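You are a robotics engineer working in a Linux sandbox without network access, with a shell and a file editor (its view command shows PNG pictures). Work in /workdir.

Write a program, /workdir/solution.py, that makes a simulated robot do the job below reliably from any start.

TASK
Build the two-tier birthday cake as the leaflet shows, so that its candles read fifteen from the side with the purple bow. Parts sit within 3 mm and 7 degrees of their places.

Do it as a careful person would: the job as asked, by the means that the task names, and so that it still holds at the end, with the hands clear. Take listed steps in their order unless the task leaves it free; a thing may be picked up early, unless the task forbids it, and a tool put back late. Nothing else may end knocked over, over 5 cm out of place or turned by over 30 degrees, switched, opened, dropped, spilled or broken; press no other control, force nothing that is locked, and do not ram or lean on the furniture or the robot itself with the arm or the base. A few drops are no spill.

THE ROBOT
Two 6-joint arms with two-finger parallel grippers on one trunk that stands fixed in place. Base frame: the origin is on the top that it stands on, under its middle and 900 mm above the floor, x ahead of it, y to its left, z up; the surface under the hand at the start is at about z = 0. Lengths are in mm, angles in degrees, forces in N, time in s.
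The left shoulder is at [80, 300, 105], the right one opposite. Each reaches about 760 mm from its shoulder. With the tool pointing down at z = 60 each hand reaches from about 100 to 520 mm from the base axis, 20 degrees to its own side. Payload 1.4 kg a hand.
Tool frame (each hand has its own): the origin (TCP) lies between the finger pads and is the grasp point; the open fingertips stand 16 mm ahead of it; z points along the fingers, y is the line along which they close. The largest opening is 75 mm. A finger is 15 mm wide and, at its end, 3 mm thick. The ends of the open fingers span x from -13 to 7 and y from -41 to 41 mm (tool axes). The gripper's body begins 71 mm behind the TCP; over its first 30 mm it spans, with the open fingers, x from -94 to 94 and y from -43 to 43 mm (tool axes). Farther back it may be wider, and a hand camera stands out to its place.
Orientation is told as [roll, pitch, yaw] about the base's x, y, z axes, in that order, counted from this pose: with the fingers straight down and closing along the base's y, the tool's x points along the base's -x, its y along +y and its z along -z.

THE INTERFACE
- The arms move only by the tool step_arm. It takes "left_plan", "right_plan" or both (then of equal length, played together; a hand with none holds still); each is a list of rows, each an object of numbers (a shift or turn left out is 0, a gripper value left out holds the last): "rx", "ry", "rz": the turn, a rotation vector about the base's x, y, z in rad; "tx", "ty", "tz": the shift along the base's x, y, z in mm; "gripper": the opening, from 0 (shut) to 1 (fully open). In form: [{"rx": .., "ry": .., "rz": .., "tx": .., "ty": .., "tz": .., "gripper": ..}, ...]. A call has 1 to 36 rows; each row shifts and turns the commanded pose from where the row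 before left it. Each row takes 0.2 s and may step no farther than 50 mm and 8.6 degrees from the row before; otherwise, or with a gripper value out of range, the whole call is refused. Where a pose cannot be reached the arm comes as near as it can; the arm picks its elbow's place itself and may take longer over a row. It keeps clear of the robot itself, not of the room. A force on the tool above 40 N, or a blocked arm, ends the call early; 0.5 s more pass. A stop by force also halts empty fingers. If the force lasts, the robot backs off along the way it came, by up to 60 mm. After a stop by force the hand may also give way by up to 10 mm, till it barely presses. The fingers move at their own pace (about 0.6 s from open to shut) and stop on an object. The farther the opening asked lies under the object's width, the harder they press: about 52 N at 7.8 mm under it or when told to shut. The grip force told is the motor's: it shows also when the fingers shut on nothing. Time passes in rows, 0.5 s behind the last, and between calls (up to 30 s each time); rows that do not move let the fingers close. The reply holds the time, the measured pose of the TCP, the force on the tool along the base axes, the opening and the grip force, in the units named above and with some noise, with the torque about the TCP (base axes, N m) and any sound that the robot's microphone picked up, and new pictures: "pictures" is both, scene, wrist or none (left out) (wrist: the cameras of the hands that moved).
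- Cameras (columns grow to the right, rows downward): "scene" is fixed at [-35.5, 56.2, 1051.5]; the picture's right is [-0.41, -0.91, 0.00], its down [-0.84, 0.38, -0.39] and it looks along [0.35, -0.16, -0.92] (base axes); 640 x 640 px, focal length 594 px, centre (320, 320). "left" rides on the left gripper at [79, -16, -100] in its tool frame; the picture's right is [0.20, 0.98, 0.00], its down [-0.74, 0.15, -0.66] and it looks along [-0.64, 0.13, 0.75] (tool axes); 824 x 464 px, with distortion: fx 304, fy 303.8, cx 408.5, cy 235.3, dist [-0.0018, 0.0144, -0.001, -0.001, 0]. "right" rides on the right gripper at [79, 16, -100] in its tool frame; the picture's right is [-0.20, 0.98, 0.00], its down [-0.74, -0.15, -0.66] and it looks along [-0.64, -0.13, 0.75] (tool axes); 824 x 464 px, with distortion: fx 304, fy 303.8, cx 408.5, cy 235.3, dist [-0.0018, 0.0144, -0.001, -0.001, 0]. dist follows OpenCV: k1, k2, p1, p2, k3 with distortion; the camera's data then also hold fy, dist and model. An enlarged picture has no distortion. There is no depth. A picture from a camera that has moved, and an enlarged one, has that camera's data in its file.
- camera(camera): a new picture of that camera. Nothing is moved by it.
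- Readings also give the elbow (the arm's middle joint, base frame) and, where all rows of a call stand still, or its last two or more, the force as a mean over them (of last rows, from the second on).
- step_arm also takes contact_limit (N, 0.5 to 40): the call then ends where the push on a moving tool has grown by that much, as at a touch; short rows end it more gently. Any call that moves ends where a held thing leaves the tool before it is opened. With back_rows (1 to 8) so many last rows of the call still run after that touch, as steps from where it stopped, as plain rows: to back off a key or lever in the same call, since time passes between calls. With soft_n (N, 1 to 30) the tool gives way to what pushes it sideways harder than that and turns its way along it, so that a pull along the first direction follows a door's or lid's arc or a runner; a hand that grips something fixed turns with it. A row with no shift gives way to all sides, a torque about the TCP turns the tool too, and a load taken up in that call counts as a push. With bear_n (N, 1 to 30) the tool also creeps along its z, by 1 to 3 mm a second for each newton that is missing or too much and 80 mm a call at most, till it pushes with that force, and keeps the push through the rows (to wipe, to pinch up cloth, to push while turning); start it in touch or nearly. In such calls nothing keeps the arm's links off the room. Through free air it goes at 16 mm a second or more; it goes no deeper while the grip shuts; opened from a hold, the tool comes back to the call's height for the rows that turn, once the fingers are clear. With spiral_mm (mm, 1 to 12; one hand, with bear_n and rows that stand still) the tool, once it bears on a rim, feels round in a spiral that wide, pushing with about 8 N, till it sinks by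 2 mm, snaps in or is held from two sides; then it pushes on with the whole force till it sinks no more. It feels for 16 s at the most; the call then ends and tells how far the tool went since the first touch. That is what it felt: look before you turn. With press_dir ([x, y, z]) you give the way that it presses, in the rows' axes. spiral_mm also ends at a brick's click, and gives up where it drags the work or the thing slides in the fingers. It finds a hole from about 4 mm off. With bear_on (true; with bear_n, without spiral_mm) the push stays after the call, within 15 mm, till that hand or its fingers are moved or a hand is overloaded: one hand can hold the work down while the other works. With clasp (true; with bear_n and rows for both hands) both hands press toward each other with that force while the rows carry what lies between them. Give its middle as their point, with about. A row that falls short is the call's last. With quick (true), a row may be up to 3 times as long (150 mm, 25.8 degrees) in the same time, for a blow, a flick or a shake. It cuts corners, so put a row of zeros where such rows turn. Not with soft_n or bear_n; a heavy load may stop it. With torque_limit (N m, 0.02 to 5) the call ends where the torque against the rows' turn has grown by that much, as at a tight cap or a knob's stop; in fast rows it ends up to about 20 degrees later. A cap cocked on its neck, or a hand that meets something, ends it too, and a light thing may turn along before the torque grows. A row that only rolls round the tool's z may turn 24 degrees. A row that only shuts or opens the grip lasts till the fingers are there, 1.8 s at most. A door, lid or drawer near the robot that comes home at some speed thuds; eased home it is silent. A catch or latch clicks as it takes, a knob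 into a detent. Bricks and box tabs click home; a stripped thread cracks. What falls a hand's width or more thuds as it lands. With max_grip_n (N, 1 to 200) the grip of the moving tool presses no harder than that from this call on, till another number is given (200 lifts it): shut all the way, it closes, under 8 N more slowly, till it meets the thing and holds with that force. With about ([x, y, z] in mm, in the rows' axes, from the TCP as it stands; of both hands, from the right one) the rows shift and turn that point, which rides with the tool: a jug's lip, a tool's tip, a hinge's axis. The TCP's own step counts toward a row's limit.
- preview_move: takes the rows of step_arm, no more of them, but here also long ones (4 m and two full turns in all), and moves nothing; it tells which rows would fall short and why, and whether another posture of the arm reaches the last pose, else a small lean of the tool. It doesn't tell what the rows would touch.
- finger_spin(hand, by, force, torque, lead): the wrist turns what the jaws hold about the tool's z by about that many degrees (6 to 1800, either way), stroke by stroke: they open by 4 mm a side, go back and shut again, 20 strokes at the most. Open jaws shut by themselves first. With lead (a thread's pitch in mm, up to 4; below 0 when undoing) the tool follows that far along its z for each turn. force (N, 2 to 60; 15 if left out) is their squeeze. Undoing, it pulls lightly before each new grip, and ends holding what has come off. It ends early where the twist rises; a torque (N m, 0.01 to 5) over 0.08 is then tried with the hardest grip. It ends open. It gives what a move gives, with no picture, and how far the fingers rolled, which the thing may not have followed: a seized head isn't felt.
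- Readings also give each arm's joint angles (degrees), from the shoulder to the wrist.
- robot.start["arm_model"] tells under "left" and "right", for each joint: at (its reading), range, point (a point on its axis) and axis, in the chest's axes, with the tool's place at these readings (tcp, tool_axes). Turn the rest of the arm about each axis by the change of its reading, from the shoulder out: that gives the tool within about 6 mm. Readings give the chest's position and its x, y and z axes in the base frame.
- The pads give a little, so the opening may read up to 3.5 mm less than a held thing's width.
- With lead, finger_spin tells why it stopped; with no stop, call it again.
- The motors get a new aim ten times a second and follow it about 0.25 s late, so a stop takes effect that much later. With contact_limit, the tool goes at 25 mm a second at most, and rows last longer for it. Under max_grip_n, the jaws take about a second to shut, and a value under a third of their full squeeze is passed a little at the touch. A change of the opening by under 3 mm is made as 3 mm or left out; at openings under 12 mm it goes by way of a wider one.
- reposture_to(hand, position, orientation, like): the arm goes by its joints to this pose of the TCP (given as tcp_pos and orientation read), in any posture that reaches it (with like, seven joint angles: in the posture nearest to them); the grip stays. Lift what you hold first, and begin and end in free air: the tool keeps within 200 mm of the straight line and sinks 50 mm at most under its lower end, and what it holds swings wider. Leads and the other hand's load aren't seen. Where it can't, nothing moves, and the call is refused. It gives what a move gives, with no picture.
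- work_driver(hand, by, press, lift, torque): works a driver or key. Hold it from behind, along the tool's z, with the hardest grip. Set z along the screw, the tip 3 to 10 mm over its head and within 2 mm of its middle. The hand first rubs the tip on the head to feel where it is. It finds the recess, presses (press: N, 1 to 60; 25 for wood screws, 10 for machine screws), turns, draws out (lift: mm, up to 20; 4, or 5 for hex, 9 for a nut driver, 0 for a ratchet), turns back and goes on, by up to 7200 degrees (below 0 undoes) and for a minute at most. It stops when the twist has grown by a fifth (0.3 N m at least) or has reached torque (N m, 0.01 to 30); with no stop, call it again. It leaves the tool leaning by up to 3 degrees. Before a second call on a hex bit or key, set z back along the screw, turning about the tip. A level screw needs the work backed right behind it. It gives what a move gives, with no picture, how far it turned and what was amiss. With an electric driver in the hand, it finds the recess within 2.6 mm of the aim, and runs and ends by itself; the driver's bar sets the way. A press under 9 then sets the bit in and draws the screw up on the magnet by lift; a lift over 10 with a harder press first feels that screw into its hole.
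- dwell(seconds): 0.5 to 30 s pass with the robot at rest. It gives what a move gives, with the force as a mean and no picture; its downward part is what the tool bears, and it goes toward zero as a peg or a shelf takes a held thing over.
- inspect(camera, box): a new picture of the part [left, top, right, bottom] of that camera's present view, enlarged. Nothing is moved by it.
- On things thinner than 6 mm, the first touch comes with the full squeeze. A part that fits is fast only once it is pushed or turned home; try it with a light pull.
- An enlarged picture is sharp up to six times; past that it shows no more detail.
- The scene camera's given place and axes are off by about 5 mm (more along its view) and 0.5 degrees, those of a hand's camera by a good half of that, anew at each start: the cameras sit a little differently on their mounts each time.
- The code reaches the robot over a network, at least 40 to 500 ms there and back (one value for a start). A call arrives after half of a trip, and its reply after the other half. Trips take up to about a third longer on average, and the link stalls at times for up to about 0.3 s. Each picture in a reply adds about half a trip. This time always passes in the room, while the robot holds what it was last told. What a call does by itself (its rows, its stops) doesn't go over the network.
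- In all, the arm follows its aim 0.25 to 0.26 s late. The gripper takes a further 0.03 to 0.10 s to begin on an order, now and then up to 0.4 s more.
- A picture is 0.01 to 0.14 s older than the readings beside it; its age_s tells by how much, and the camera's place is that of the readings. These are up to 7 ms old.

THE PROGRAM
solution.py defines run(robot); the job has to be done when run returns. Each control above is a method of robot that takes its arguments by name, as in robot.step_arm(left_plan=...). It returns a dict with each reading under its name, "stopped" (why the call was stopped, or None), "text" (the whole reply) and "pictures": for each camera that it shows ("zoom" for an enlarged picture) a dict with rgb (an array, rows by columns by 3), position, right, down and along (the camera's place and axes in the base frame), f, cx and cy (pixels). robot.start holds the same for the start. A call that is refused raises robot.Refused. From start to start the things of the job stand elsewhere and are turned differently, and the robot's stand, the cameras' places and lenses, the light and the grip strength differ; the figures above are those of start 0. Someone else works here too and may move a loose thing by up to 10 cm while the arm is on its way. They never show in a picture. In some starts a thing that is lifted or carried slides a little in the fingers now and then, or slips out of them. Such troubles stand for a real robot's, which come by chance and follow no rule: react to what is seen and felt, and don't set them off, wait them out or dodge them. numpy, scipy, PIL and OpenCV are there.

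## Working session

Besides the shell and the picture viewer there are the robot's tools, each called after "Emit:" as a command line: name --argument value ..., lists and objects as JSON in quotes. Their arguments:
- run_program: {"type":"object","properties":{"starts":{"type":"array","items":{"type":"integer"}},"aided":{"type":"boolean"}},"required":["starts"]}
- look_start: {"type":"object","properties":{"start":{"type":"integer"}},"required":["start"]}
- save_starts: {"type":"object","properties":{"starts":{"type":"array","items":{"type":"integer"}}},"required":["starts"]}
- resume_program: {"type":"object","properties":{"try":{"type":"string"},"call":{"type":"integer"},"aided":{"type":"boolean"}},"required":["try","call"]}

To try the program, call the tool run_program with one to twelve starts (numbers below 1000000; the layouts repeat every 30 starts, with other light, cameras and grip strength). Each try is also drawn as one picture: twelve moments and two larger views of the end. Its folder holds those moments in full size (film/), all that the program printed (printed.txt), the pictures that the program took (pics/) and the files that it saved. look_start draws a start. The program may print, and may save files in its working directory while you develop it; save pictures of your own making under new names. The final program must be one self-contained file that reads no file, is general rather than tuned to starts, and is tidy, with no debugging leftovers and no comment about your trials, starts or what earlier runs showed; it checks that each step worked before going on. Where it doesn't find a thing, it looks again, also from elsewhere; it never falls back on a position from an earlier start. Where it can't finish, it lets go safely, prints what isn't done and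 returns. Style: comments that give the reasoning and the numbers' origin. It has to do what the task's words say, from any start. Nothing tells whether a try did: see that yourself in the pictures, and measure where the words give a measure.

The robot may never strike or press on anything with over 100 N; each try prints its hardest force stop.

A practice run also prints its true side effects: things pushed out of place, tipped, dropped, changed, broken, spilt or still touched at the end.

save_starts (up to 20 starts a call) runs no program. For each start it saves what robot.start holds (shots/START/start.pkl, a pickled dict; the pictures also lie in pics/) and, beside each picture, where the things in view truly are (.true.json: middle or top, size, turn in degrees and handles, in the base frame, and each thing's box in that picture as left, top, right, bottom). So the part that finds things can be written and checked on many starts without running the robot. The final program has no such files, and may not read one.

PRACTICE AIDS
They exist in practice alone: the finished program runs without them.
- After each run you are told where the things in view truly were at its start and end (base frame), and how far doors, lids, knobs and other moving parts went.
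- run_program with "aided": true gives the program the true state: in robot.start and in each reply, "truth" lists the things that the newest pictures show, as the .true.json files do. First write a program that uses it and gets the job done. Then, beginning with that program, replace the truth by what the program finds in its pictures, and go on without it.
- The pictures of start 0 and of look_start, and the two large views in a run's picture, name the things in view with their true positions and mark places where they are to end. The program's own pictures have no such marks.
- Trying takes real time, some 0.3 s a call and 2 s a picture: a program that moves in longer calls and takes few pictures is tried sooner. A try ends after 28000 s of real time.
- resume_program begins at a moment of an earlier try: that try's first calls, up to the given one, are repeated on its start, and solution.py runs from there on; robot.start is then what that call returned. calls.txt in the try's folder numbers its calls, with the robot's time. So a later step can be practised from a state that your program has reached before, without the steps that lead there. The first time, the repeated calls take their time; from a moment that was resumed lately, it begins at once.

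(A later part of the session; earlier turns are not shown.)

```bash
cd /workdir; cat src/a_geo.py src/b_shapes.py
```

```text
"""Builds the two-tier birthday cake of the leaflet with two arms and their hand cameras.

Every thing has a shape model. One Kalman filter fits these models to their outlines in the
pictures and learns from the same fits how far the arms and cameras are off their readings.
A planner picks grips, hand-overs and paths that keep clear of all that was seen. Each part is
looked at before it is gripped, in the hand and in its place, and is fetched again if need be.

Lengths are in mm and angles in rad. A pose is a 4 x 4 matrix; a twist is (shift, turn).
"""
import collections
import contextlib
import functools
import itertools
import re

import cv2
import numpy as np
from scipy import ndimage
from scipy.sparse import csgraph
from scipy.spatial import ConvexHull
from scipy.spatial.transform import Rotation

DEG = np.pi / 180
UP = np.array([0.0, 0.0, 1.0])
HANDS = ("left", "right")
SIDE = {"left": 1, "right": -1}
OTHER = {"left": "right", "right": "left"}


# ---------------------------------------------------------------- poses

def unit(v):
    v = np.asarray(v, float)
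    return v / np.maximum(np.linalg.norm(v, axis=-1, keepdims=True), 1e-9)


def cross(a, b):
    """np.cross for 3-vectors without its overhead, which would rule the outline fits."""
    return a[..., [1, 2, 0]] * b[..., [2, 0, 1]] - a[..., [2, 0, 1]] * b[..., [1, 2, 0]]


def rot(axis, angle):
    """Rotation matrices about axis 0, 1 or 2."""
    angle = np.asarray(angle, float)
    i, j = (axis + 1) % 3, (axis + 2) % 3
    R = np.zeros(angle.shape + (3, 3))
    R[..., axis, axis] = 1
    R[..., i, i] = R[..., j, j] = np.cos(angle)
    R[..., j, i] = np.sin(angle)
    R[..., i, j] = -R[..., j, i]
    return R


def pose(p=(0, 0, 0), R=np.eye(3)):
    p = np.asarray(p, float)
    T = np.zeros(np.broadcast_shapes(p.shape[:-1], R.shape[:-2]) + (4, 4))
    T[..., :3, :3], T[..., :3, 3], T[..., 3, 3] = R, p, 1
    return T


def inv(T):
    R = np.swapaxes(T[..., :3, :3], -1, -2)
    return pose(-(R @ T[..., :3, 3:])[..., 0], R)


def apply(T, points):
    """Points (..., n, 3) carried by poses (..., 4, 4)."""
    return np.asarray(points, float) @ np.swapaxes(T[..., :3, :3], -1, -2) + T[..., None, :3, 3]


def shifted(T, shift):
    return pose(shift) @ T


def from_twist(twist):
    return pose(twist[..., :3], Rotation.from_rotvec(twist[..., 3:]).as_matrix())


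def to_twist(T):
    return np.concatenate([T[..., :3, 3], Rotation.from_matrix(T[..., :3, :3]).as_rotvec()], -1)


def frame(z, y):
    """Rotations with this z axis and with their y axis as near to y as may be."""
    z = unit(z)
    x = unit(cross(np.asarray(y, float), z))
    return np.stack(np.broadcast_arrays(x, cross(z, x), z), -1)


def angle_between(a, b):
    return np.arccos(np.clip((unit(a) * unit(b)).sum(-1), -1, 1))


def spread(n):
    """n directions spread evenly over the sphere (a Fibonacci spiral)."""
    z = 1 - (2 * np.arange(n) + 1) / n
    a = np.arange(n) * np.pi * (3 - np.sqrt(5))
    return np.c_[np.sqrt(1 - z * z) * np.cos(a), np.sqrt(1 - z * z) * np.sin(a), z]


# ---------------------------------------------------------------- kinematics
# The chain of robot.start["arm_model"] in closed form. The joints are, for both arms alike:
# swing, shoulder, elbow, wrist pitch, wrist yaw, roll. The third reading is always 0.

BASE = {hand: np.array([60.0, 300.0 * SIDE[hand], 0.0]) for hand in HANDS}
SHOULDER_OUT, SHOULDER_UP, UPPER_ARM, WRIST_LINK = 20.0, 105.0, 264.0, 74.0
FOREARM, FOREARM_BEND = np.hypot(245.0, 60.0), np.arctan2(60.0, 245.0)
WRIST_TO_TCP = np.array([44.1, 0.0, 166.0])
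TOOL_DOWN = np.diag([-1.0, 1.0, -1.0])
JOINT_MIN = np.array([-145, -88, 16, -88, -88, -118]) * DEG
JOINT_MAX = np.array([145, 118, 175, 88, 88, 118]) * DEG

# The hand cameras' nominal poses in the tool frame, from the data sheet.
CAMERA = {hand: pose((78.6, -16.35 * s, -100), frame((-0.643, 0.1333 * s, 0.754), (-0.738, 0.153 * s, -0.657)))
          for hand, s in SIDE.items()}


def chain(hand, q):
    """The tool's pose and the places of shoulder, elbow, wrist pitch joint and wrist."""
    q = np.asarray(q, float)
    bend = q[..., 1] + q[..., 2] - FOREARM_BEND
    pitch = np.pi - q[..., 1] - q[..., 2] - q[..., 3]
    zero = np.zeros_like(pitch)
    out = np.stack([zero + SHOULDER_OUT, UPPER_ARM * np.sin(q[..., 1]), FOREARM * np.sin(bend),
                    WRIST_LINK * np.sin(pitch)], -1).cumsum(-1)
    high = np.stack([zero + SHOULDER_UP, UPPER_ARM * np.cos(q[..., 1]), FOREARM * np.cos(bend),
                     -WRIST_LINK * np.cos(pitch)], -1).cumsum(-1)
    points = BASE[hand] + np.stack([out * np.cos(q[..., :1]), out * np.sin(q[..., :1]), high], -1)
    R = rot(2, q[..., 0]) @ rot(1, -pitch) @ rot(0, q[..., 4]) @ rot(2, q[..., 5]) @ TOOL_DOWN
    return pose(points[..., 3, :] + R @ WRIST_TO_TCP, R), points


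def forward(hand, q):
    return chain(hand, q)[0]


def inverse(hand, T):
    """Joint angles for tool poses. Out of reach, the elbow comes out beyond its limit."""
    R = T[..., :3, :3]
    wrist = T[..., :3, 3] - R @ WRIST_TO_TCP - BASE[hand]
    swing = np.arctan2(wrist[..., 1], wrist[..., 0])
    M = rot(2, -swing) @ R @ TOOL_DOWN
    yaw = np.arcsin(np.clip(-M[..., 1, 2], -1, 1))
    roll = np.arctan2(M[..., 1, 0], M[..., 1, 1])
    pitch = np.arctan2(-M[..., 0, 2], M[..., 2, 2])
    out = np.hypot(wrist[..., 0], wrist[..., 1]) - SHOULDER_OUT - WRIST_LINK * np.sin(pitch)
    high = wrist[..., 2] - SHOULDER_UP + WRIST_LINK * np.cos(pitch)
    cosine = (out ** 2 + high ** 2 - UPPER_ARM ** 2 - FOREARM ** 2) / (2 * UPPER_ARM * FOREARM)
    fold = np.arccos(np.clip(cosine, -1, 1))
    shoulder = np.arctan2(out, high) - np.arctan2(FOREARM * np.sin(fold), UPPER_ARM + FOREARM * np.cos(fold))
    elbow = fold + FOREARM_BEND
    return np.stack([swing, shoulder, elbow, np.pi - pitch - shoulder - elbow, yaw, roll], -1)


def joint_twists(hand, q, T):
    """6 x 6: the twist, in the axes and about the origin of pose T, of a turn of each joint."""
    tool, points = chain(hand, q)
    swing = rot(2, q[0])
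    yaw_axis = (swing @ rot(1, q[1] + q[2] + q[3] - np.pi))[:, 0]
    axes = np.array([UP, swing[:, 1], swing[:, 1], swing[:, 1], yaw_axis, -tool[:3, 2]])
    through = np.vstack([BASE[hand], points, points[3]])
    return np.hstack([cross(axes, T[:3, 3] - through) @ T[:3, :3], axes @ T[:3, :3]]).T


def weight_torques(q, load):
    """Rough torques (N m) of the arm's weight and a load (kg) at the TCP, one for each joint.

    The masses are guesses for an arm of this size: the filter fits each joint's give to them.
    """
    tool, points = chain("left", q)
    middles = (points[..., :-1, :] + points[..., 1:, :]) / 2
    gripper = tool[..., :3, 3] - tool[..., :3, :3] @ np.array([39.0, 0.0, 106.0])
    centres = np.concatenate([middles, gripper[..., None, :], tool[..., None, :3, 3]], -2)
    masses = np.array([1.3, 1.0, 0.45, 0.9, load])
    swing = rot(2, q[..., 0])
    yaw_axis = (swing @ rot(1, q[..., 1] + q[..., 2] + q[..., 3] - np.pi))[..., 0]
    torques = np.zeros(q.shape)
    for k in range(4):
        moment = masses[k:] @ (centres[..., k:, :] - points[..., k:k + 1, :])
        torques[..., k + 1] = (cross(moment, -UP) * (yaw_axis if k == 3 else swing[..., 1])).sum(-1)
    return torques * 9.81e-3
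# ---------------------------------------------------------------- shapes
# All sizes were measured in enlarged pictures. A shape stands on its origin with z up; x is
# the front (the bow's side) and y is to the right of someone who looks at the front.

FACETS = 24


class Piece:
    """A convex solid. With a colour, its outline is looked for, to within `rough` mm."""

    def __init__(self, corners, colour=None, rough=0.15):
        self.corners, self.colour, self.rough = np.asarray(corners, float), colour, rough
        planes = ConvexHull(self.corners).equations
        planes = planes[np.unique(planes.round(4) + 0.0, axis=0, return_index=True)[1]]
        self.planes = np.resize(planes, (FACETS + 2, 4))
        self.centre = (self.corners.min(0) + self.corners.max(0)) / 2
        self.radius = np.linalg.norm(self.corners - self.centre, axis=1).max()


class Solids:
    """Convex solids in one frame, for tests of sight lines and of clearance."""

    def __init__(self, planes, centres, radii):
        self.planes, self.centres, self.radii = planes, centres, radii

    @classmethod
    def of(cls, pieces):
        return cls(*(np.array([getattr(p, key) for p in pieces]) for key in ("planes", "centre", "radius")))

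    @classmethod
    def join(cls, sets):
        return cls(*(np.concatenate([getattr(s, key) for s in sets]) for key in ("planes", "centres", "radii")))

    def at(self, T):
        normals = self.planes[..., :3] @ T[:3, :3].T
        offsets = self.planes[..., 3] - normals @ T[:3, 3]
        return Solids(np.concatenate([normals, offsets[..., None]], -1), apply(T, self.centres), self.radii)

    def first_hit(self, eye, rays, grow=0.0):
        """How far each unit ray goes from the eye till it meets a solid, grown by `grow`."""
        to_centre = self.centres - eye
        along = np.maximum(to_centre @ rays.T, 0)
        near = (to_centre ** 2).sum(1)[:, None] - along ** 2 < (self.radii[:, None] + max(grow, 0)) ** 2
        hit = np.full(len(rays), np.inf)
        for k in np.flatnonzero(near.any(1)):
            which = np.flatnonzero(near[k])
            normals = self.planes[k, :, :3]
            slope = normals @ rays[which].T + 1e-12
            meet = (grow - normals @ eye - self.planes[k, :, 3])[:, None] / slope
            enter = np.where(slope < 0, meet, 0).max(0, initial=0)
            leave = np.where(slope > 0, meet, np.inf).min(0)
            hit[which] = np.minimum(hit[which], np.where(enter < leave, enter, np.inf))
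        return hit

    def hide(self, eye, points, grow=0.0):
        return self.first_hit(eye, unit(points - eye), grow) < np.linalg.norm(points - eye, axis=1)

    def gap(self, points, radii, far=40.0):
        """The gap of each sphere (..., 3) to the nearest solid: a lower bound, `far` at most."""
        flat = points.reshape(-1, 3).astype(np.float32)
        radii = np.broadcast_to(radii, points.shape[:-1]).ravel().astype(np.float32)
        gaps = np.full(len(flat), far, np.float32)
        if len(flat):
            reach = radii.max() + far
            outside = np.maximum(np.maximum(flat.min(0) - self.centres, self.centres - flat.max(0)), 0)
            x, y, z = flat.T.copy()
            for k in np.flatnonzero(np.linalg.norm(outside, axis=1) < self.radii + reach):
                a, b, c = self.centres[k].astype(np.float32)
                apart = np.sqrt((x - a) ** 2 + (y - b) ** 2 + (z - c) ** 2) - np.float32(self.radii[k]) - radii
                which = np.flatnonzero(apart < gaps)
                planes = self.planes[k].astype(np.float32)
                flat_gap = (planes[:, :3] @ flat[which].T + planes[:, 3:]).max(0) - radii[which]
                gaps[which] = np.minimum(gaps[which], np.maximum(flat_gap, apart[which]))
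        return gaps.reshape(points.shape[:-1])


class Mark:
    """A flat curve, anticlockwise from its visible side, with `colour` round it or inside it."""

    def __init__(self, points, colour, hole=True, rough=0.15):
        self.points, self.colour, self.rough = np.asarray(points, float), colour, rough
        self.tangents = unit(np.roll(self.points, -1, 0) - np.roll(self.points, 1, 0))
        self.normal = unit(cross(self.points - self.points.mean(0), self.tangents).sum(0))
        self.outward = cross(self.tangents, self.normal) * (-1 if hole else 1)


class Shape:
    def __init__(self, name, pieces, marks=(), round_=False):
        self.name, self.pieces, self.marks, self.round = name, pieces, marks, round_
        self.solids = Solids.of(pieces)
        corners = np.vstack([p.corners for p in pieces])
        self.corners = corners[ConvexHull(corners).vertices]
        self.middle = pose((0, 0, corners[:, 2].max() / 2))
        self.radius = np.linalg.norm(corners - self.middle[:3, 3], axis=1).max()

    def samples(self):
        """For each colour, the top's first, some points that have it and some just beside them."""
        cloud = np.random.default_rng(0).uniform(self.corners.min(0) - 9, self.corners.max(0) + 9, (20000, 3))
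        clear, found = self.solids.gap(cloud, 0) > 3, {}
        for colour in dict.fromkeys(p.colour for p in self.pieces[::-1] if p.colour):
            gap = Solids.of([p for p in self.pieces if p.colour == colour]).gap(cloud, 0)
            found[colour] = cloud[gap < -1.2][:20], cloud[clear & (gap < 8)][:24]
        return found

    def skin(self):
        """Up to 60 corners, spread over the shape, that stand for it in tests of clearance."""
        corners = np.vstack([p.corners for p in self.pieces])
        chosen, apart = [], np.linalg.norm(corners - corners.mean(0), axis=1)
        while len(chosen) < 60 and apart.max() > 11:
            chosen.append(corners[apart.argmax()])
            apart = np.minimum(apart, np.linalg.norm(corners - chosen[-1], axis=1))
        return np.array(chosen)

    def moved(self, T, twist):
        """Poses T changed by twists in the shape's own axes, about its middle."""
        return T @ self.middle @ from_twist(twist) @ inv(self.middle)


def circle(radius, z, x=0.0, y=0.0, n=FACETS):
    a = 2 * np.pi * np.arange(n) / n
    return np.c_[x + radius * np.cos(a), y + radius * np.sin(a), np.full(n, z)]


def lathe(profile, colour=None, x=0.0, y=0.0, rough=0.15):
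    """A stack of cones through (z, radius) pairs; 1.004 makes the facets straddle the circle."""
    return [Piece(np.vstack([circle(1.004 * r0, z0, x, y), circle(1.004 * r1, z1, x, y)]), colour, rough)
            for (z0, r0), (z1, r1) in zip(profile, profile[1:]) if z1 > z0]


def box(xs, ys, zs, colour=None, rough=0.15):
    return [Piece(list(itertools.product(xs, ys, zs)), colour, rough)]


def stroke(path):
    """A candle's digit: lines 8 mm wide through (y, z above the digit's foot), 12 mm deep."""
    pieces = []
    for a, b in zip(np.array(path, float), np.array(path[1:], float)):
        turn = np.arctan2(b[1] - a[1], b[0] - a[0]) + np.linspace(-90, 90, 6) * DEG
        cap = 4.1 * np.c_[np.cos(turn), np.sin(turn)]
        pieces.append(Piece([(x, y, z + CANDLE_PEG) for y, z in np.vstack([b + cap, a - cap]) for x in (-6, 6)],
                            "purple", 0.3))
    return pieces


def border(corners, step):
    corners = np.array(corners, float)
    return np.vstack([np.linspace(a, b, int(np.linalg.norm(b - a) / step) + 2)[1:-1]
                      for a, b in zip(corners, np.roll(corners, -1, 0))])


def scallops(radius, depth, count, z):
    ring = circle(1, 0, n=8 * count)
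    return ring * (radius + depth * np.cos(count * np.arctan2(ring[:, 1:2], ring[:, :1]))) + (0, 0, z)


BIG_TOP, SMALL_TOP, SMALL_PEG, CANDLE_PEG = 80.0, 62.0, 8.0, 18.0
PILLAR_HOLES = [(31.9 * a, 31.9 * b) for a in (1, -1) for b in (1, -1)]
ROSE_HOLES = {"yellow rose": [(78.8, 0.0), (-78.8, 0.0)], "red rose": [(0.0, 78.8), (0.0, -78.8)]}
SLOTS = {"candle 1": (30.0, -18.0), "candle 5": (30.0, 18.0)}

BIG_CAKE = Shape("large cake", lathe([(0, 120), (3, 120), (3, 106), (12, 106), (12, 101), (BIG_TOP, 101)]), [
    *(Mark(circle(8, BIG_TOP, x, y), "icing", rough=0.5) for x, y in PILLAR_HOLES),
    *(Mark(circle(4, BIG_TOP, x, y, 12), "icing", rough=0.5) for holes in ROSE_HOLES.values() for x, y in holes),
    Mark(circle(119.8, 3.5, n=120), "gold", False, 0.7)])
PILLAR = Shape("pillar", lathe([(0, 3.5), (7, 7), (32, 7), (32, 12), (37, 12), (42, 9), (80, 9), (85, 12), (94, 12)],
                               "white"), round_=True)
ROSES = {name: Shape(name, lathe([(0, 1), (5, 2.55), (24, 2.55)], "green")
                     + lathe([(24, 7), (33, 15), (37, 15), (47, 7.5)], name.split()[0], rough=1.0), round_=True)
         for name in ROSE_HOLES}
SMALL_CAKE = Shape("small cake", [
    *(p for x, y in PILLAR_HOLES for p in lathe([(0, 3), (SMALL_PEG, 4.5)], None, x, y)),
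    *lathe([(SMALL_PEG, 71), (12, 71), (12, 59), (19, 59), (19, 55.7), (50, 55.7)]),
    *lathe([(SMALL_TOP, 5.9), (98, 5.9), (102, 4.6)], "white"),
    *lathe([(50, 55.7), (59, 55.7), (SMALL_TOP, 52.5)], "pink", rough=0.5)],
    [Mark(scallops(72.5, 1.5, 16, 12), "white", False, 0.4)]
    + [Mark(border([(x + 2.3 * a, y + 5.3 * b, SMALL_TOP) for a, b in ((1, 1), (-1, 1), (-1, -1), (1, -1))], 1.6), "icing")
       for x, y in SLOTS.values()])
CROWN = Shape("crown", lathe([(0, 9.6), (39, 9.6), (46, 15), (58, 16)], "gold", rough=0.25) + lathe([(58, 16), (70, 19)]),
              round_=True)
BLADE = box((-1.8, 1.8), (-5, 5), (0, CANDLE_PEG))
CANDLES = {
    "candle 1": Shape("candle 1", BLADE + stroke([(-7.4, 4), (7.4, 4)]) + stroke([(0.6, 4), (0.6, 42.2), (-8.2, 34.3)])),
    "candle 5": Shape("candle 5", BLADE + stroke([(8, 42.2), (-6, 42.2), (-6.7, 25.6), (-1, 27.4), (6, 24.7), (9.3, 16),
                                                 (6.5, 7.4), (-0.5, 4), (-5.5, 5.5), (-9.2, 9)]))}

PLANK = box((-139.3, 139.3), (-129.3, 129.3), (0, 9), "wood", 0.7)
RAIL_HOLES = (-93, -31, 31, 93)
BOARDS = {
    "left": Shape("trimmings board",
                  PLANK + box((-78, -42), (-120, 120), (9, 44)) + box((42, 78), (-120, 120), (9, 36)),
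                  [Mark(circle(r, z, x, y, n), "wood", rough=0.3)
                   for x, z, r, n in ((-60, 43.5, 7.6, 20), (60, 35.4, 3.3, 12)) for y in RAIL_HOLES]),
    "right": Shape("tier board", PLANK + box((83, 117), (-112, 17), (10, 30)) + lathe([(10, 5), (30, 5)], None, 100, 85)
                   + box((-96, 5), (-77, -63), (10, 30)) + box((-96, 5), (23, 37), (10, 30)))}
PAGE = [(96, -210, 3), (96, 210, 3), (-54, 210, 265), (-54, -210, 265)]
LEAFLET = Shape("leaflet", [Piece(PAGE + [(-97, y, 0) for y in (-210, 210)])],
                [Mark(border(PAGE, 9), "white", False, 1.5)])
BOTTLE = Shape("bottle", lathe([(0, 33), (165, 33), (212, 15)]), round_=True)
BOTTLE_CAP = Shape("bottle cap", lathe([(0, 16), (14, 16)], "white"), round_=True)


def finger_part(*sections):
    """From sections (z, least x, greatest x, thickness); y counts from the finger's inner face."""
    return Piece([(x, y, z) for z, x0, x1, thick in sections for x in (x0, x1) for y in (0, thick)])


FINGER_SECTIONS = [(16, -1, 5, 2.5), (4, -12, 7, 5.5), (-28, -40, 8, 15), (-42, -62, 8, 30), (-64, -62, 8, 30)]
FINGER = [finger_part(*FINGER_SECTIONS[:3]), finger_part(*FINGER_SECTIONS[2:]),
          finger_part((-42, -62, -60, 30), (-48, -97, -60, 20), (-60, -97, -60, 20))]
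FINGERS = {s: Solids.of([Piece(p.corners * (1, s, 1)) for p in FINGER]) for s in (1, -1)}
PALM = Solids.of(box((-95, 6), (-47, 47), (-84, -54)) + lathe([(-195, 30), (-80, 30)], None, -44))
LENS = {hand: Solids.of(box((72, 102), (-18 * s - 14, -18 * s + 14), (-126, -96))
                        + box((-20, 80), (-20 * s, 6 * s), (-120, -106))) for hand, s in SIDE.items()}
LINK = {length: Solids.of(lathe([(-35, 38), (length + 35, 38)])) for length in (UPPER_ARM, FOREARM, WRIST_LINK)}


def gripper_solids(hand, width, with_camera=True):
    sets = [FINGERS[s].at(pose((0, s * width / 2, 0))) for s in (1, -1)] + [PALM]
    return Solids.join(sets + [LENS[hand]] * with_camera)


def arm_solids(hand, q, width, with_camera=True):
    tool, points = chain(hand, q)
    across = rot(2, q[0])[:, 1]
    sets = [gripper_solids(hand, width, with_camera).at(tool)]
    sets += [link.at(pose(a, frame(b - a, across))) for link, a, b in zip(LINK.values(), points, points[1:])]
    outward = cross(points[2] - points[3], across)
    sets.append(LINK[WRIST_LINK].at(pose(points[3] - unit(outward) * 10, frame(-outward, across))))
    return Solids.join(sets)
```

```bash
cd /workdir; cat src/c_vision.py
```

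```text
# ---------------------------------------------------------------- pictures

# For each colour the ranges of log(red / green), log(blue / green) and log(green) that it keeps
# in light and shade, each with the width of its soft ends.
ANY = (-9, 9, 1)
COLOURS = {
    "white": ((-0.09, 0.1, 0.05), (-0.12, 0.08, 0.05), (4.8, 9, 0.35)),
    "icing": ((-0.1, 0.5, 0.1), ANY, (4.6, 9, 0.3)),
    "pink": ((0.04, 0.6, 0.025), (-0.03, 0.3, 0.04), (4.2, 9, 0.3)),
    "wood": ((0.14, 0.8, 0.06), (-0.8, -0.03, 0.06), (2.8, 5.2, 0.2)),
    "gold": ((0.0, 0.7, 0.06), (-9, -0.55, 0.15), (3.3, 9, 0.3)),
    "yellow": ((-0.08, 0.3, 0.08), (-9, -0.45, 0.15), (4.0, 9, 0.3)),
    "red": ((0.75, 9, 0.15), (-0.25, 0.5, 0.1), ANY),
    "green": ((-9, -0.2, 0.1), (-9, -0.2, 0.1), (3.5, 9, 0.3)),
    "purple": ((0.35, 9, 0.15), (0.3, 9, 0.1), ANY),
    "label": ((-0.06, 0.9, 0.05), (-9, -0.08, 0.04), (4.4, 9, 0.3)),
}


def likeness(rgb, colour):
    """How well white-balanced pixels fit a colour, from 0 to 1."""
    r, g, b = (np.log(rgb[..., k] + 6) for k in range(3))
    fit = 1
    for x, (low, high, width) in zip((r - g, b - g, g), COLOURS[colour]):
        fit = fit * np.clip(0.5 + np.minimum(x - low, high - x) / (2 * width), 0, 1)
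    return fit


class View:
    """One picture of a hand camera, with the state of both arms when it was taken."""

    def __init__(self, hand, picture, arms):
        self.hand, self.arms = hand, arms
        self.rgb = np.ascontiguousarray(picture["rgb"][..., :3])
        self.f = np.float32([picture["f"], picture.get("fy", picture["f"])])
        self.centre = np.float32([picture["cx"], picture["cy"]]) - 0.5
        self.dist = np.float32(picture.get("dist", np.zeros(5)))
        self.size = np.array(self.rgb.shape[1::-1])
        # Steel, tiles and walls fill most of any picture and are grey: they show the colour cast.
        sample = self.rgb[::6, ::6].reshape(-1, 3).astype(np.float32) + 1
        grey = sample[(sample.min(1) > 50) & (sample.max(1) < 235) & (sample.max(1) < 1.3 * sample.min(1))]
        self.cast = np.median(grey / grey[:, 1:2], axis=0) if len(grey) > 200 else np.ones(3, np.float32)

    def pixels(self, points):
        """Pixels of points given in the camera's frame; those behind it land far outside."""
        depth = np.maximum(points[..., 2], 1e-3)
        x, y = np.clip(points[..., 0] / depth, -3, 3), np.clip(points[..., 1] / depth, -3, 3)
        k1, k2, p1, p2, k3 = self.dist
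        r2 = x * x + y * y
        radial = 1 + r2 * (k1 + r2 * (k2 + r2 * k3))
        return np.stack([x * radial + 2 * p1 * x * y + p2 * (r2 + 2 * x * x),
                         y * radial + p1 * (r2 + 2 * y * y) + 2 * p2 * x * y], -1) * self.f + self.centre

    def rays(self, pixels):
        K = np.array([[self.f[0], 0, self.centre[0]], [0, self.f[1], self.centre[1]], [0, 0, 1]])
        flat = cv2.undistortPoints(np.asarray(pixels, float).reshape(-1, 1, 2), K, self.dist).reshape(-1, 2)
        return np.c_[flat, np.ones(len(flat))]

    def shows(self, pixels, margin=3):
        inside = (pixels > margin) & (pixels < self.size - 1 - margin)
        return inside[..., 0] & inside[..., 1]

    def colours(self, pixels):
        """White-balanced colours at a 2-dimensional array of pixels."""
        return cv2.remap(self.rgb, pixels.astype(np.float32), None, cv2.INTER_LINEAR,
                         borderMode=cv2.BORDER_REPLICATE).astype(np.float32) / self.cast


def outline(shape, eye, step):
    """Points on a shape's outlines as seen from `eye`, about `step` mm apart, in its own frame.

    Gives the points, the directions of the outline there, the ways that lead off the colour,
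    the colours and the model's roughness.
    """
    rows = []
    for piece in shape.pieces:
        if piece.colour is None:
            continue
        sight = -piece.planes[np.argmax(piece.planes[:, :3] @ eye + piece.planes[:, 3]), :3]
        flat = (piece.corners - eye) @ frame(sight, (0.36, 0.48, 0.8))
        if flat[:, 2].min() < 0.1:
            continue
        loop = piece.corners[cv2.convexHull((flat[:, :2] / flat[:, 2:]).astype(np.float32), returnPoints=False)[:, 0]]
        edges = np.roll(loop, -1, 0) - loop
        ends = np.cumsum(np.linalg.norm(cross(edges, unit(loop - eye)), axis=1) + 1e-6)
        at = np.arange(step / 2, ends[-1], step)
        k = np.searchsorted(ends, at)
        points = loop[k] + edges[k] * (1 - (ends[k] - at) / np.diff(ends, prepend=0)[k])[:, None]
        rows.append((points, unit(edges[k]), points - piece.centre, piece))
    for mark in shape.marks:
        if unit(eye - mark.points[0]) @ mark.normal > 0.2:
            rows.append((mark.points, mark.tangents, mark.outward, mark))
    if not rows:
        return None
    points, tangents, outward = (np.vstack([row[k] for row in rows]) for k in range(3))
    counts = [len(row[0]) for row in rows]
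    off = unit(cross(points - eye, tangents))
    off *= np.sign((off * outward).sum(1))[:, None]
    on_piece = np.repeat([isinstance(row[3], Piece) for row in rows], counts)
    colours = np.repeat([row[3].colour for row in rows], counts)
    keep = ~shape.solids.hide(eye, points + 0.3 * off * on_piece[:, None] + 4 * unit(eye - points) * ~on_piece[:, None], -0.2)
    # Where the same colour goes on behind an edge, the edge does not show.
    for colour in set(colours[on_piece]):
        which = np.flatnonzero(keep & on_piece & (colours == colour))
        same = [p.colour == colour for p in shape.pieces]
        solids = Solids(shape.solids.planes[same], shape.solids.centres[same], shape.solids.radii[same])
        keep[which] = ~solids.hide(eye, eye + 3 * (points[which] + 0.8 * off[which] - eye))
    return points[keep], tangents[keep], off[keep], colours[keep], np.repeat([row[3].rough for row in rows], counts)[keep]


class Lines:
    """Short lines across a shape's outline in one view, scored for where the true edge lies."""

    def __init__(self, view, shape, T, hidden, spread_):
        """T: the shape in the camera's frame; spread_: the covariance of its twist."""
        self.count = 0
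        eye = inv(T)[:3, 3]
        distance = np.linalg.norm(eye - shape.middle[:3, 3])
        found = outline(shape, eye, max(2.5 * distance / view.f[0], shape.radius / 22))
        if found is None or len(found[0]) == 0:
            return
        points, tangents, off = found[:3]
        self.whole = len(points)
        pixels, along, beside = view.pixels(apply(T, np.stack([points, points + 0.1 * tangents, points + 0.1 * off])))
        keep = view.shows(pixels)
        keep[keep] = ~hidden(points[keep])
        if keep.sum() < max(8, self.whole / 7):
            return
        points, _, off, self.colours, rough = (a[keep] for a in found)
        self.pixels, along = pixels[keep], unit((along - pixels)[keep])
        normals = along[:, ::-1] * (1, -1)
        scale = (normals * (beside - pixels)[keep]).sum(1) / 0.1
        self.normals, scale = normals * np.sign(scale)[:, None], np.abs(scale)
        self.count, self.points = len(points), points
        self.J = np.hstack([off, cross(points - shape.middle[:3, 3], off)]) * scale[:, None]
        self.noise = np.hypot(0.4, rough * scale)
        self.doubt = np.sqrt(((self.J @ spread_) * self.J).sum(1))
        self.reach = int(np.clip(3 * np.percentile(self.doubt, 80) + 2 * self.noise.max() + 2, 4, 40))
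        self.score_edges(view, along)

    def score_edges(self, view, along):
        """An edge is a sharp change that has the colour on its inner side and not on its outer."""
        t = np.arange(-self.reach - 3, self.reach + 4)
        grid = self.pixels[:, None] + t[:, None] * self.normals[:, None]
        rgb = sum(view.colours(grid + k * along[:, None]) for k in (-0.8, 0, 0.8)) / 3
        fits = np.zeros(rgb.shape[:2], np.float32)
        for colour in set(self.colours):
            fits[self.colours == colour] = likeness(rgb[self.colours == colour], colour)
        change = rgb[:, 2:] - rgb[:, :-2]
        grey = change.mean(-1, keepdims=True)
        sharp = np.sqrt(grey[..., 0] ** 2 + 2 * ((change - grey) ** 2).sum(-1))
        before, here, after = sharp[:, 1:-3], sharp[:, 2:-2], sharp[:, 3:-1]
        inner, outer = np.maximum(fits[:, :-6], fits[:, 1:-5]), np.minimum(fits[:, 6:], fits[:, 5:-1])
        score = here / (here + 14) * (0.1 + 0.9 * inner) * (1 - 0.6 * outer)
        self.score = np.where((here >= before) & (here > after), score, 0)
        self.where = t[3:-3] + np.clip(0.5 * (after - before) / (2 * here - before - after + 1e-6), -0.5, 0.5)

    def field(self, blur):
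        """Each line's edge scores, blurred so that a near miss still counts, with zeros at its ends."""
        t = np.arange(-self.reach, self.reach + 1)
        near = np.exp(-2 * ((t[:, None] - t) / max(self.reach / 7, 1.0) ** blur) ** 2).astype(np.float32)
        return np.pad(np.sqrt(np.sqrt(self.score.astype(np.float32) ** 4 @ near)), ((0, 0), (1, 1)))

    def refine(self, twist, spread_):
        """Least squares on the nearest good edges: the twist, its information and the share that fits.

        Blur and exposure move all edges outward or inward alike; that shift is a seventh unknown.
        """
        J = np.c_[self.J, np.ones(self.count)]
        prior = np.zeros((7, 7))
        prior[:6, :6], prior[6, 6] = np.linalg.inv(spread_), 1 / 0.3 ** 2
        start = np.r_[twist, 0]
        x, rows = start.copy(), np.arange(self.count)
        for slack in (1.5, 1.2, 0.9, 0.7, 0.6, 0.6):
            miss = self.where - (J @ (x - start))[:, None]
            pull = self.score * np.exp(-0.5 * (miss / np.hypot(slack, self.noise)[:, None]) ** 2)
            k = pull.argmax(1)
            self.trust = pull[rows, k] / (pull[rows, k] + 0.15) * 1.15
            # Neighbouring points err alike: a whole outline counts as 25 independent ones at most.
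            weight = self.trust / self.noise ** 2 * min(1, 25 / self.count)
            H = (J.T * weight) @ J
            x = x + np.linalg.solve(H + prior, J.T @ (weight * miss[rows, k]) - prior @ x)
        self.edges = self.where[rows, k]
        information = H[:6, :6] - np.outer(H[:6, 6], H[6, :6]) / (H[6, 6] + prior[6, 6])
        return x[:6], information, float(np.minimum(pull[rows, k] / 0.35, 1).mean())


def search(sets, twist, spread_, rng):
    """The twist, within the spread, that puts most of these Lines on edges (cross-entropy method)."""
    root = np.linalg.cholesky(spread_ + 1e-12 * np.eye(6))
    mean, cloud = np.linalg.solve(root, twist), np.eye(6) * 1.2
    for blur in np.linspace(1, 0, 5):
        tries = np.vstack([mean, mean + rng.standard_normal((400, 6)) @ cloud.T])
        merit = -0.5 * (tries ** 2).sum(1)
        for lines in sets:
            shifts = np.rint((tries @ root.T - twist) @ lines.J.T).astype(int) + lines.reach + 1
            merit += 60 * lines.field(blur)[np.arange(lines.count), np.clip(shifts, 0, 2 * lines.reach + 2)].mean(1)
        best = tries[np.argsort(-merit)[:25]]
        mean, cloud = best[0], np.linalg.cholesky(np.cov(best.T) + 1e-4 * np.eye(6))
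    return root @ mean


# ---------------------------------------------------------------- the filter

class ArmState:
    """An arm at one moment: joint readings, their last direction of travel, opening and load."""

    def __init__(self, q, travel, width, load=0.0):
        self.q, self.travel, self.width, self.load = q, travel, width, load


class Thing:
    """A shape with its pose: in the base frame, or in the tool frame of the hand that holds it."""

    def __init__(self, shape, T):
        self.shape, self.T, self.hand, self.index = shape, T, None, None
        self.stood = T           # its pose when it was last picked up
        self.enough = 0.6        # the share of its outline that has to be found before it is gripped


# An arm's unknowns: joint offsets, give under weight (per N m), play, the camera's twist on its
# mount, the twist of the arm's foot, and a remainder for each joint that holds only near the
# present posture. Means and spreads are those that calibrations of this robot come to.
OFFSET, GIVE, PLAY, MOUNT, FOOT, REST = (slice(6 * k, 6 * k + 6) for k in range(6))
REST_SPREAD = np.array([0.12, 0.06, 0.08, 0.14, 0.14, 0.15]) * DEG
ARM_MEAN = np.r_[np.array([0, 0, -0.5, 0, 0, 0, 0, 0.07, 0.15, 0.26, 0.4, 0, -0.16, -0.03, 0, -0.06, -0.1, -0.09]) * DEG,
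                 np.zeros(10), -1 * DEG, np.zeros(7)]
ARM_SPREAD = np.r_[np.array([0.4, 0.8, 1, 3, 2, 3, 0.001, 0.06, 0.15, 0.25, 0.4, 0.001, *[0.06] * 6]) * DEG,
                   [2.5] * 3, [0.25 * DEG] * 3, 15, 6, 5, 0.4 * DEG, 0.6 * DEG, 0.01 * DEG, REST_SPREAD]
ARMS_SIZE = 2 * len(ARM_MEAN)


def carry(T):
    """6 x 6: a frame's twist as the twist of a pose T that rides on it."""
    R, p = T[:3, :3], T[:3, 3]
    return np.block([[R.T, (cross(np.eye(3), p) @ R).T], [np.zeros((3, 3)), R.T]])


class World:
    """A Kalman filter over the errors of both arms and the poses of all things."""

    def __init__(self, arms):
        self.errors = {hand: ARM_MEAN.copy() for hand in HANDS}
        self.block = {"left": slice(0, ARMS_SIZE // 2), "right": slice(ARMS_SIZE // 2, ARMS_SIZE)}
        self.P = np.diag(np.tile(ARM_SPREAD ** 2, 2))
        self.things, self.first, self.arms = [], arms, arms
        self.rng = np.random.default_rng(0)
        self.shunned = {hand: [] for hand in HANDS}      # readings at which a move has failed

    # -- arms

    def arm_moved(self, hand, state):
        """Takes new readings. The remainder fades over some 25 degrees of travel."""
        before, self.arms = self.arms.get(hand), {**self.arms, hand: state}
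        if before is not None:
            keep = np.exp(-np.linalg.norm(state.q - before.q) / (25 * DEG))
            rest = np.arange(len(self.P))[self.block[hand]][REST]
            self.errors[hand][REST] *= keep
            self.P[rest] *= keep
            self.P[:, rest] *= keep
            self.P[rest, rest] += (1 - keep ** 2) * REST_SPREAD ** 2

    def is_present(self, hand, state):
        return np.abs(state.q - self.arms[hand].q).max() < 0.5 * DEG

    def forget_arms(self):
        """Keeps of the arms only that the fingertips lay within some 3 mm of their first readings."""
        self.P[:ARMS_SIZE], self.P[:, :ARMS_SIZE] = 0, 0
        self.P[:ARMS_SIZE, :ARMS_SIZE] = np.diag(np.tile(ARM_SPREAD ** 2, 2))
        for hand, state in self.first.items():
            T = self.tool(hand, self.first)
            effect, extra = self.arm_effect(hand, state, T)
            spread_, information = effect @ self.P @ effect.T + extra, np.diag([1 / 3 ** 2] * 3 + [0] * 3)
            miss = to_twist(inv(T) @ forward(hand, state.q))
            self.update(effect, spread_, information,
                        spread_ @ np.linalg.solve(np.eye(6) + information @ spread_, information @ miss))

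    def foot(self, hand):
        return pose(BASE[hand]) @ from_twist(self.errors[hand][FOOT]) @ pose(-BASE[hand])

    def slip(self, hand, q, load, travel=0, rest=0):
        """By how much the joints truly stand off the readings q."""
        e = self.errors[hand]
        return e[OFFSET] + e[GIVE] * weight_torques(q, load) + e[PLAY] * travel + e[REST] * rest

    def true_joints(self, hand, state):
        return state.q + self.slip(hand, state.q, state.load, state.travel, self.is_present(hand, state))

    def tool(self, hand, arms=None):
        return self.foot(hand) @ forward(hand, self.true_joints(hand, (arms or self.arms)[hand]))

    def chain_at(self, hand, q, load=0.0):
        """Where the tool and the joints truly are at readings q (..., 6)."""
        tool, points = chain(hand, q + self.slip(hand, q, load))
        return self.foot(hand) @ tool, apply(self.foot(hand), points)

    def readings_for(self, hand, T, load=0.0, travel=0, rest=0):
        """What the joints read when the tool truly stands at poses T (..., 4, 4)."""
        q = inverse(hand, inv(self.foot(hand)) @ T)
        return q - self.slip(hand, q - self.errors[hand][OFFSET], load, travel, rest)

    def mount(self, hand):
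        return CAMERA[hand] @ from_twist(self.errors[hand][MOUNT])

    def camera(self, view):
        return self.tool(view.hand, view.arms) @ self.mount(view.hand)

    def arm_effect(self, hand, state, T):
        """How the unknowns move a pose T that rides on the hand, and the spread that they leave out."""
        T = inv(self.foot(hand)) @ T
        J = joint_twists(hand, self.true_joints(hand, state), T)
        present = self.is_present(hand, state)
        effect = np.zeros((6, len(self.P)))
        effect[:, self.block[hand]] = np.hstack([J, J * weight_torques(state.q, state.load), J * state.travel,
                                                 np.zeros((6, 6)), carry(shifted(T, -BASE[hand])), J * present])
        return effect, (J * REST_SPREAD ** 2) @ J.T * (not present)

    def arm_solids(self, hand, state, with_camera=True):
        return arm_solids(hand, self.true_joints(hand, state), state.width, with_camera).at(self.foot(hand))

    # -- things

    def add(self, shape, T, spread_):
        thing = Thing(shape, T)
        thing.index = slice(len(self.P), len(self.P) + 6)
        self.P = np.pad(self.P, (0, 6))
        self.things.append(thing)
        self.reset(thing, T, spread_)
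        return thing

    def remove(self, thing):
        keep = np.delete(np.arange(len(self.P)), thing.index)
        self.P = self.P[np.ix_(keep, keep)]
        self.things.remove(thing)
        for k, other in enumerate(self.things):
            other.index = slice(ARMS_SIZE + 6 * k, ARMS_SIZE + 6 * k + 6)

    def reset(self, thing, T, spread_):
        thing.T = T
        self.P[thing.index] = self.P[:, thing.index] = 0
        self.loosen(thing, spread_)

    def loosen(self, thing, spread_):
        """Adds doubt: (mm, degrees) for all axes alike, or six numbers along the thing's own."""
        spread_ = np.repeat(spread_, 6 // len(spread_)) * np.repeat([1, DEG], 3)
        if thing.shape.round:
            spread_[5] = 1e-3
        self.P[thing.index, thing.index] += np.diag(spread_ ** 2)

    def named(self, *shapes):
        return [t for t in self.things if t.shape in shapes]

    def where(self, thing, arms=None):
        return self.tool(thing.hand, arms) @ thing.T if thing.hand else thing.T

    def hand_to(self, thing, hand):
        """From now on the thing rides on this hand, or on none."""
        T = self.where(thing)
        change = np.eye(len(self.P))
        for holder, sign in ((thing.hand, 1), (hand, -1)):
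            if holder:
                change[thing.index] += sign * self.arm_effect(holder, self.arms[holder], T @ thing.shape.middle)[0]
        self.P = change @ self.P @ change.T
        thing.hand, thing.T = hand, inv(self.tool(hand)) @ T if hand else T

    def solids(self, without=(), arms=None):
        return [t.shape.solids.at(self.where(t, arms)) for t in self.things if t not in without]

    def blockers(self, view, without=()):
        arms = [self.arm_solids(hand, state, hand != view.hand) for hand, state in view.arms.items()]
        return Solids.join(arms + self.solids(without, view.arms))

    # -- measuring

    def seen_from(self, view, thing):
        """The thing in the camera's frame, how the unknowns move it there, and its spread there."""
        T = inv(self.camera(view)) @ self.where(thing, view.arms)
        middle = self.where(thing, view.arms) @ thing.shape.middle
        effect, extra = np.zeros((6, len(self.P))), np.diag([0.1 ** 2] * 3 + [(0.05 * DEG) ** 2] * 3)
        effect[:, thing.index] = np.eye(6)
        if thing.hand != view.hand:
            for hand, sign in ((thing.hand, 1), (view.hand, -1)):
                if hand:
                    part, more = self.arm_effect(hand, view.arms[hand], middle)
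                    effect, extra = effect + sign * part, extra + more
        effect[:, self.block[view.hand]][:, MOUNT] = -carry(T @ thing.shape.middle)
        return T, effect, effect @ self.P @ effect.T + extra

    def lines(self, view, thing, T, spread_):
        """The Lines of a thing if it stood at T in the camera's frame, or None if it is out of sight."""
        centre = (T @ thing.shape.middle)[:3, 3]
        if angle_between(centre, UP) > 1.0 + thing.shape.radius / np.linalg.norm(centre):
            return None
        camera, blockers = self.camera(view), self.blockers(view, [thing])
        lines = Lines(view, thing.shape, T, lambda points: blockers.hide(camera[:3, 3], apply(camera @ T, points), 0.7), spread_)
        return lines if lines.count else None

    def fit(self, view, thing, guess=None):
        """Fits the outline in one view. Gives the lines and what they tell, or None if out of sight."""
        T, effect, spread_ = self.seen_from(view, thing)
        middle = thing.shape.middle
        twist = np.zeros(6) if guess is None else to_twist(inv(T @ middle) @ guess @ middle)
        small = np.diag([0.3 ** 2] * 3 + [(0.2 * DEG) ** 2] * 3)
        for turn in range(4):
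            wide = turn == 0 and guess is None
            lines = self.lines(view, thing, thing.shape.moved(T, twist), spread_ if wide else small)
            if lines is None:
                return None
            before = twist
            if wide and lines.reach > 5:
                twist = search([lines], twist, spread_, self.rng)
                continue
            twist, lines.information, lines.share = lines.refine(twist, spread_)
            if np.abs(lines.J @ (twist - before)).max() < 1.0:
                break
        lines.twist, lines.effect, lines.spread, lines.T = twist, effect, spread_, thing.shape.moved(T, twist)
        lines.surprise = float(np.sqrt(twist @ np.linalg.solve(spread_, twist)))
        return lines

    def update(self, effect, spread_, information, twist):
        """The Kalman update for a relative pose that was found to be off by `twist`."""
        gain = self.P @ effect.T
        step = gain @ np.linalg.solve(spread_, twist)
        self.P = self.P - gain @ np.linalg.solve(np.eye(6) + information @ spread_, information) @ gain.T
        self.P = (self.P + self.P.T) / 2
        for hand in HANDS:
            self.errors[hand] += step[self.block[hand]]
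        for thing in self.things:
            thing.T = thing.shape.moved(thing.T, step[thing.index])

    def measure(self, view, thing, guess=None, need=0.5):
        """Fits a thing and, if at least `need` of its outline is found, learns from it."""
        lines = self.fit(view, thing, guess)
        if lines is not None and lines.share >= need:
            self.update(lines.effect, lines.spread, lines.information, lines.twist)
        return lines
```

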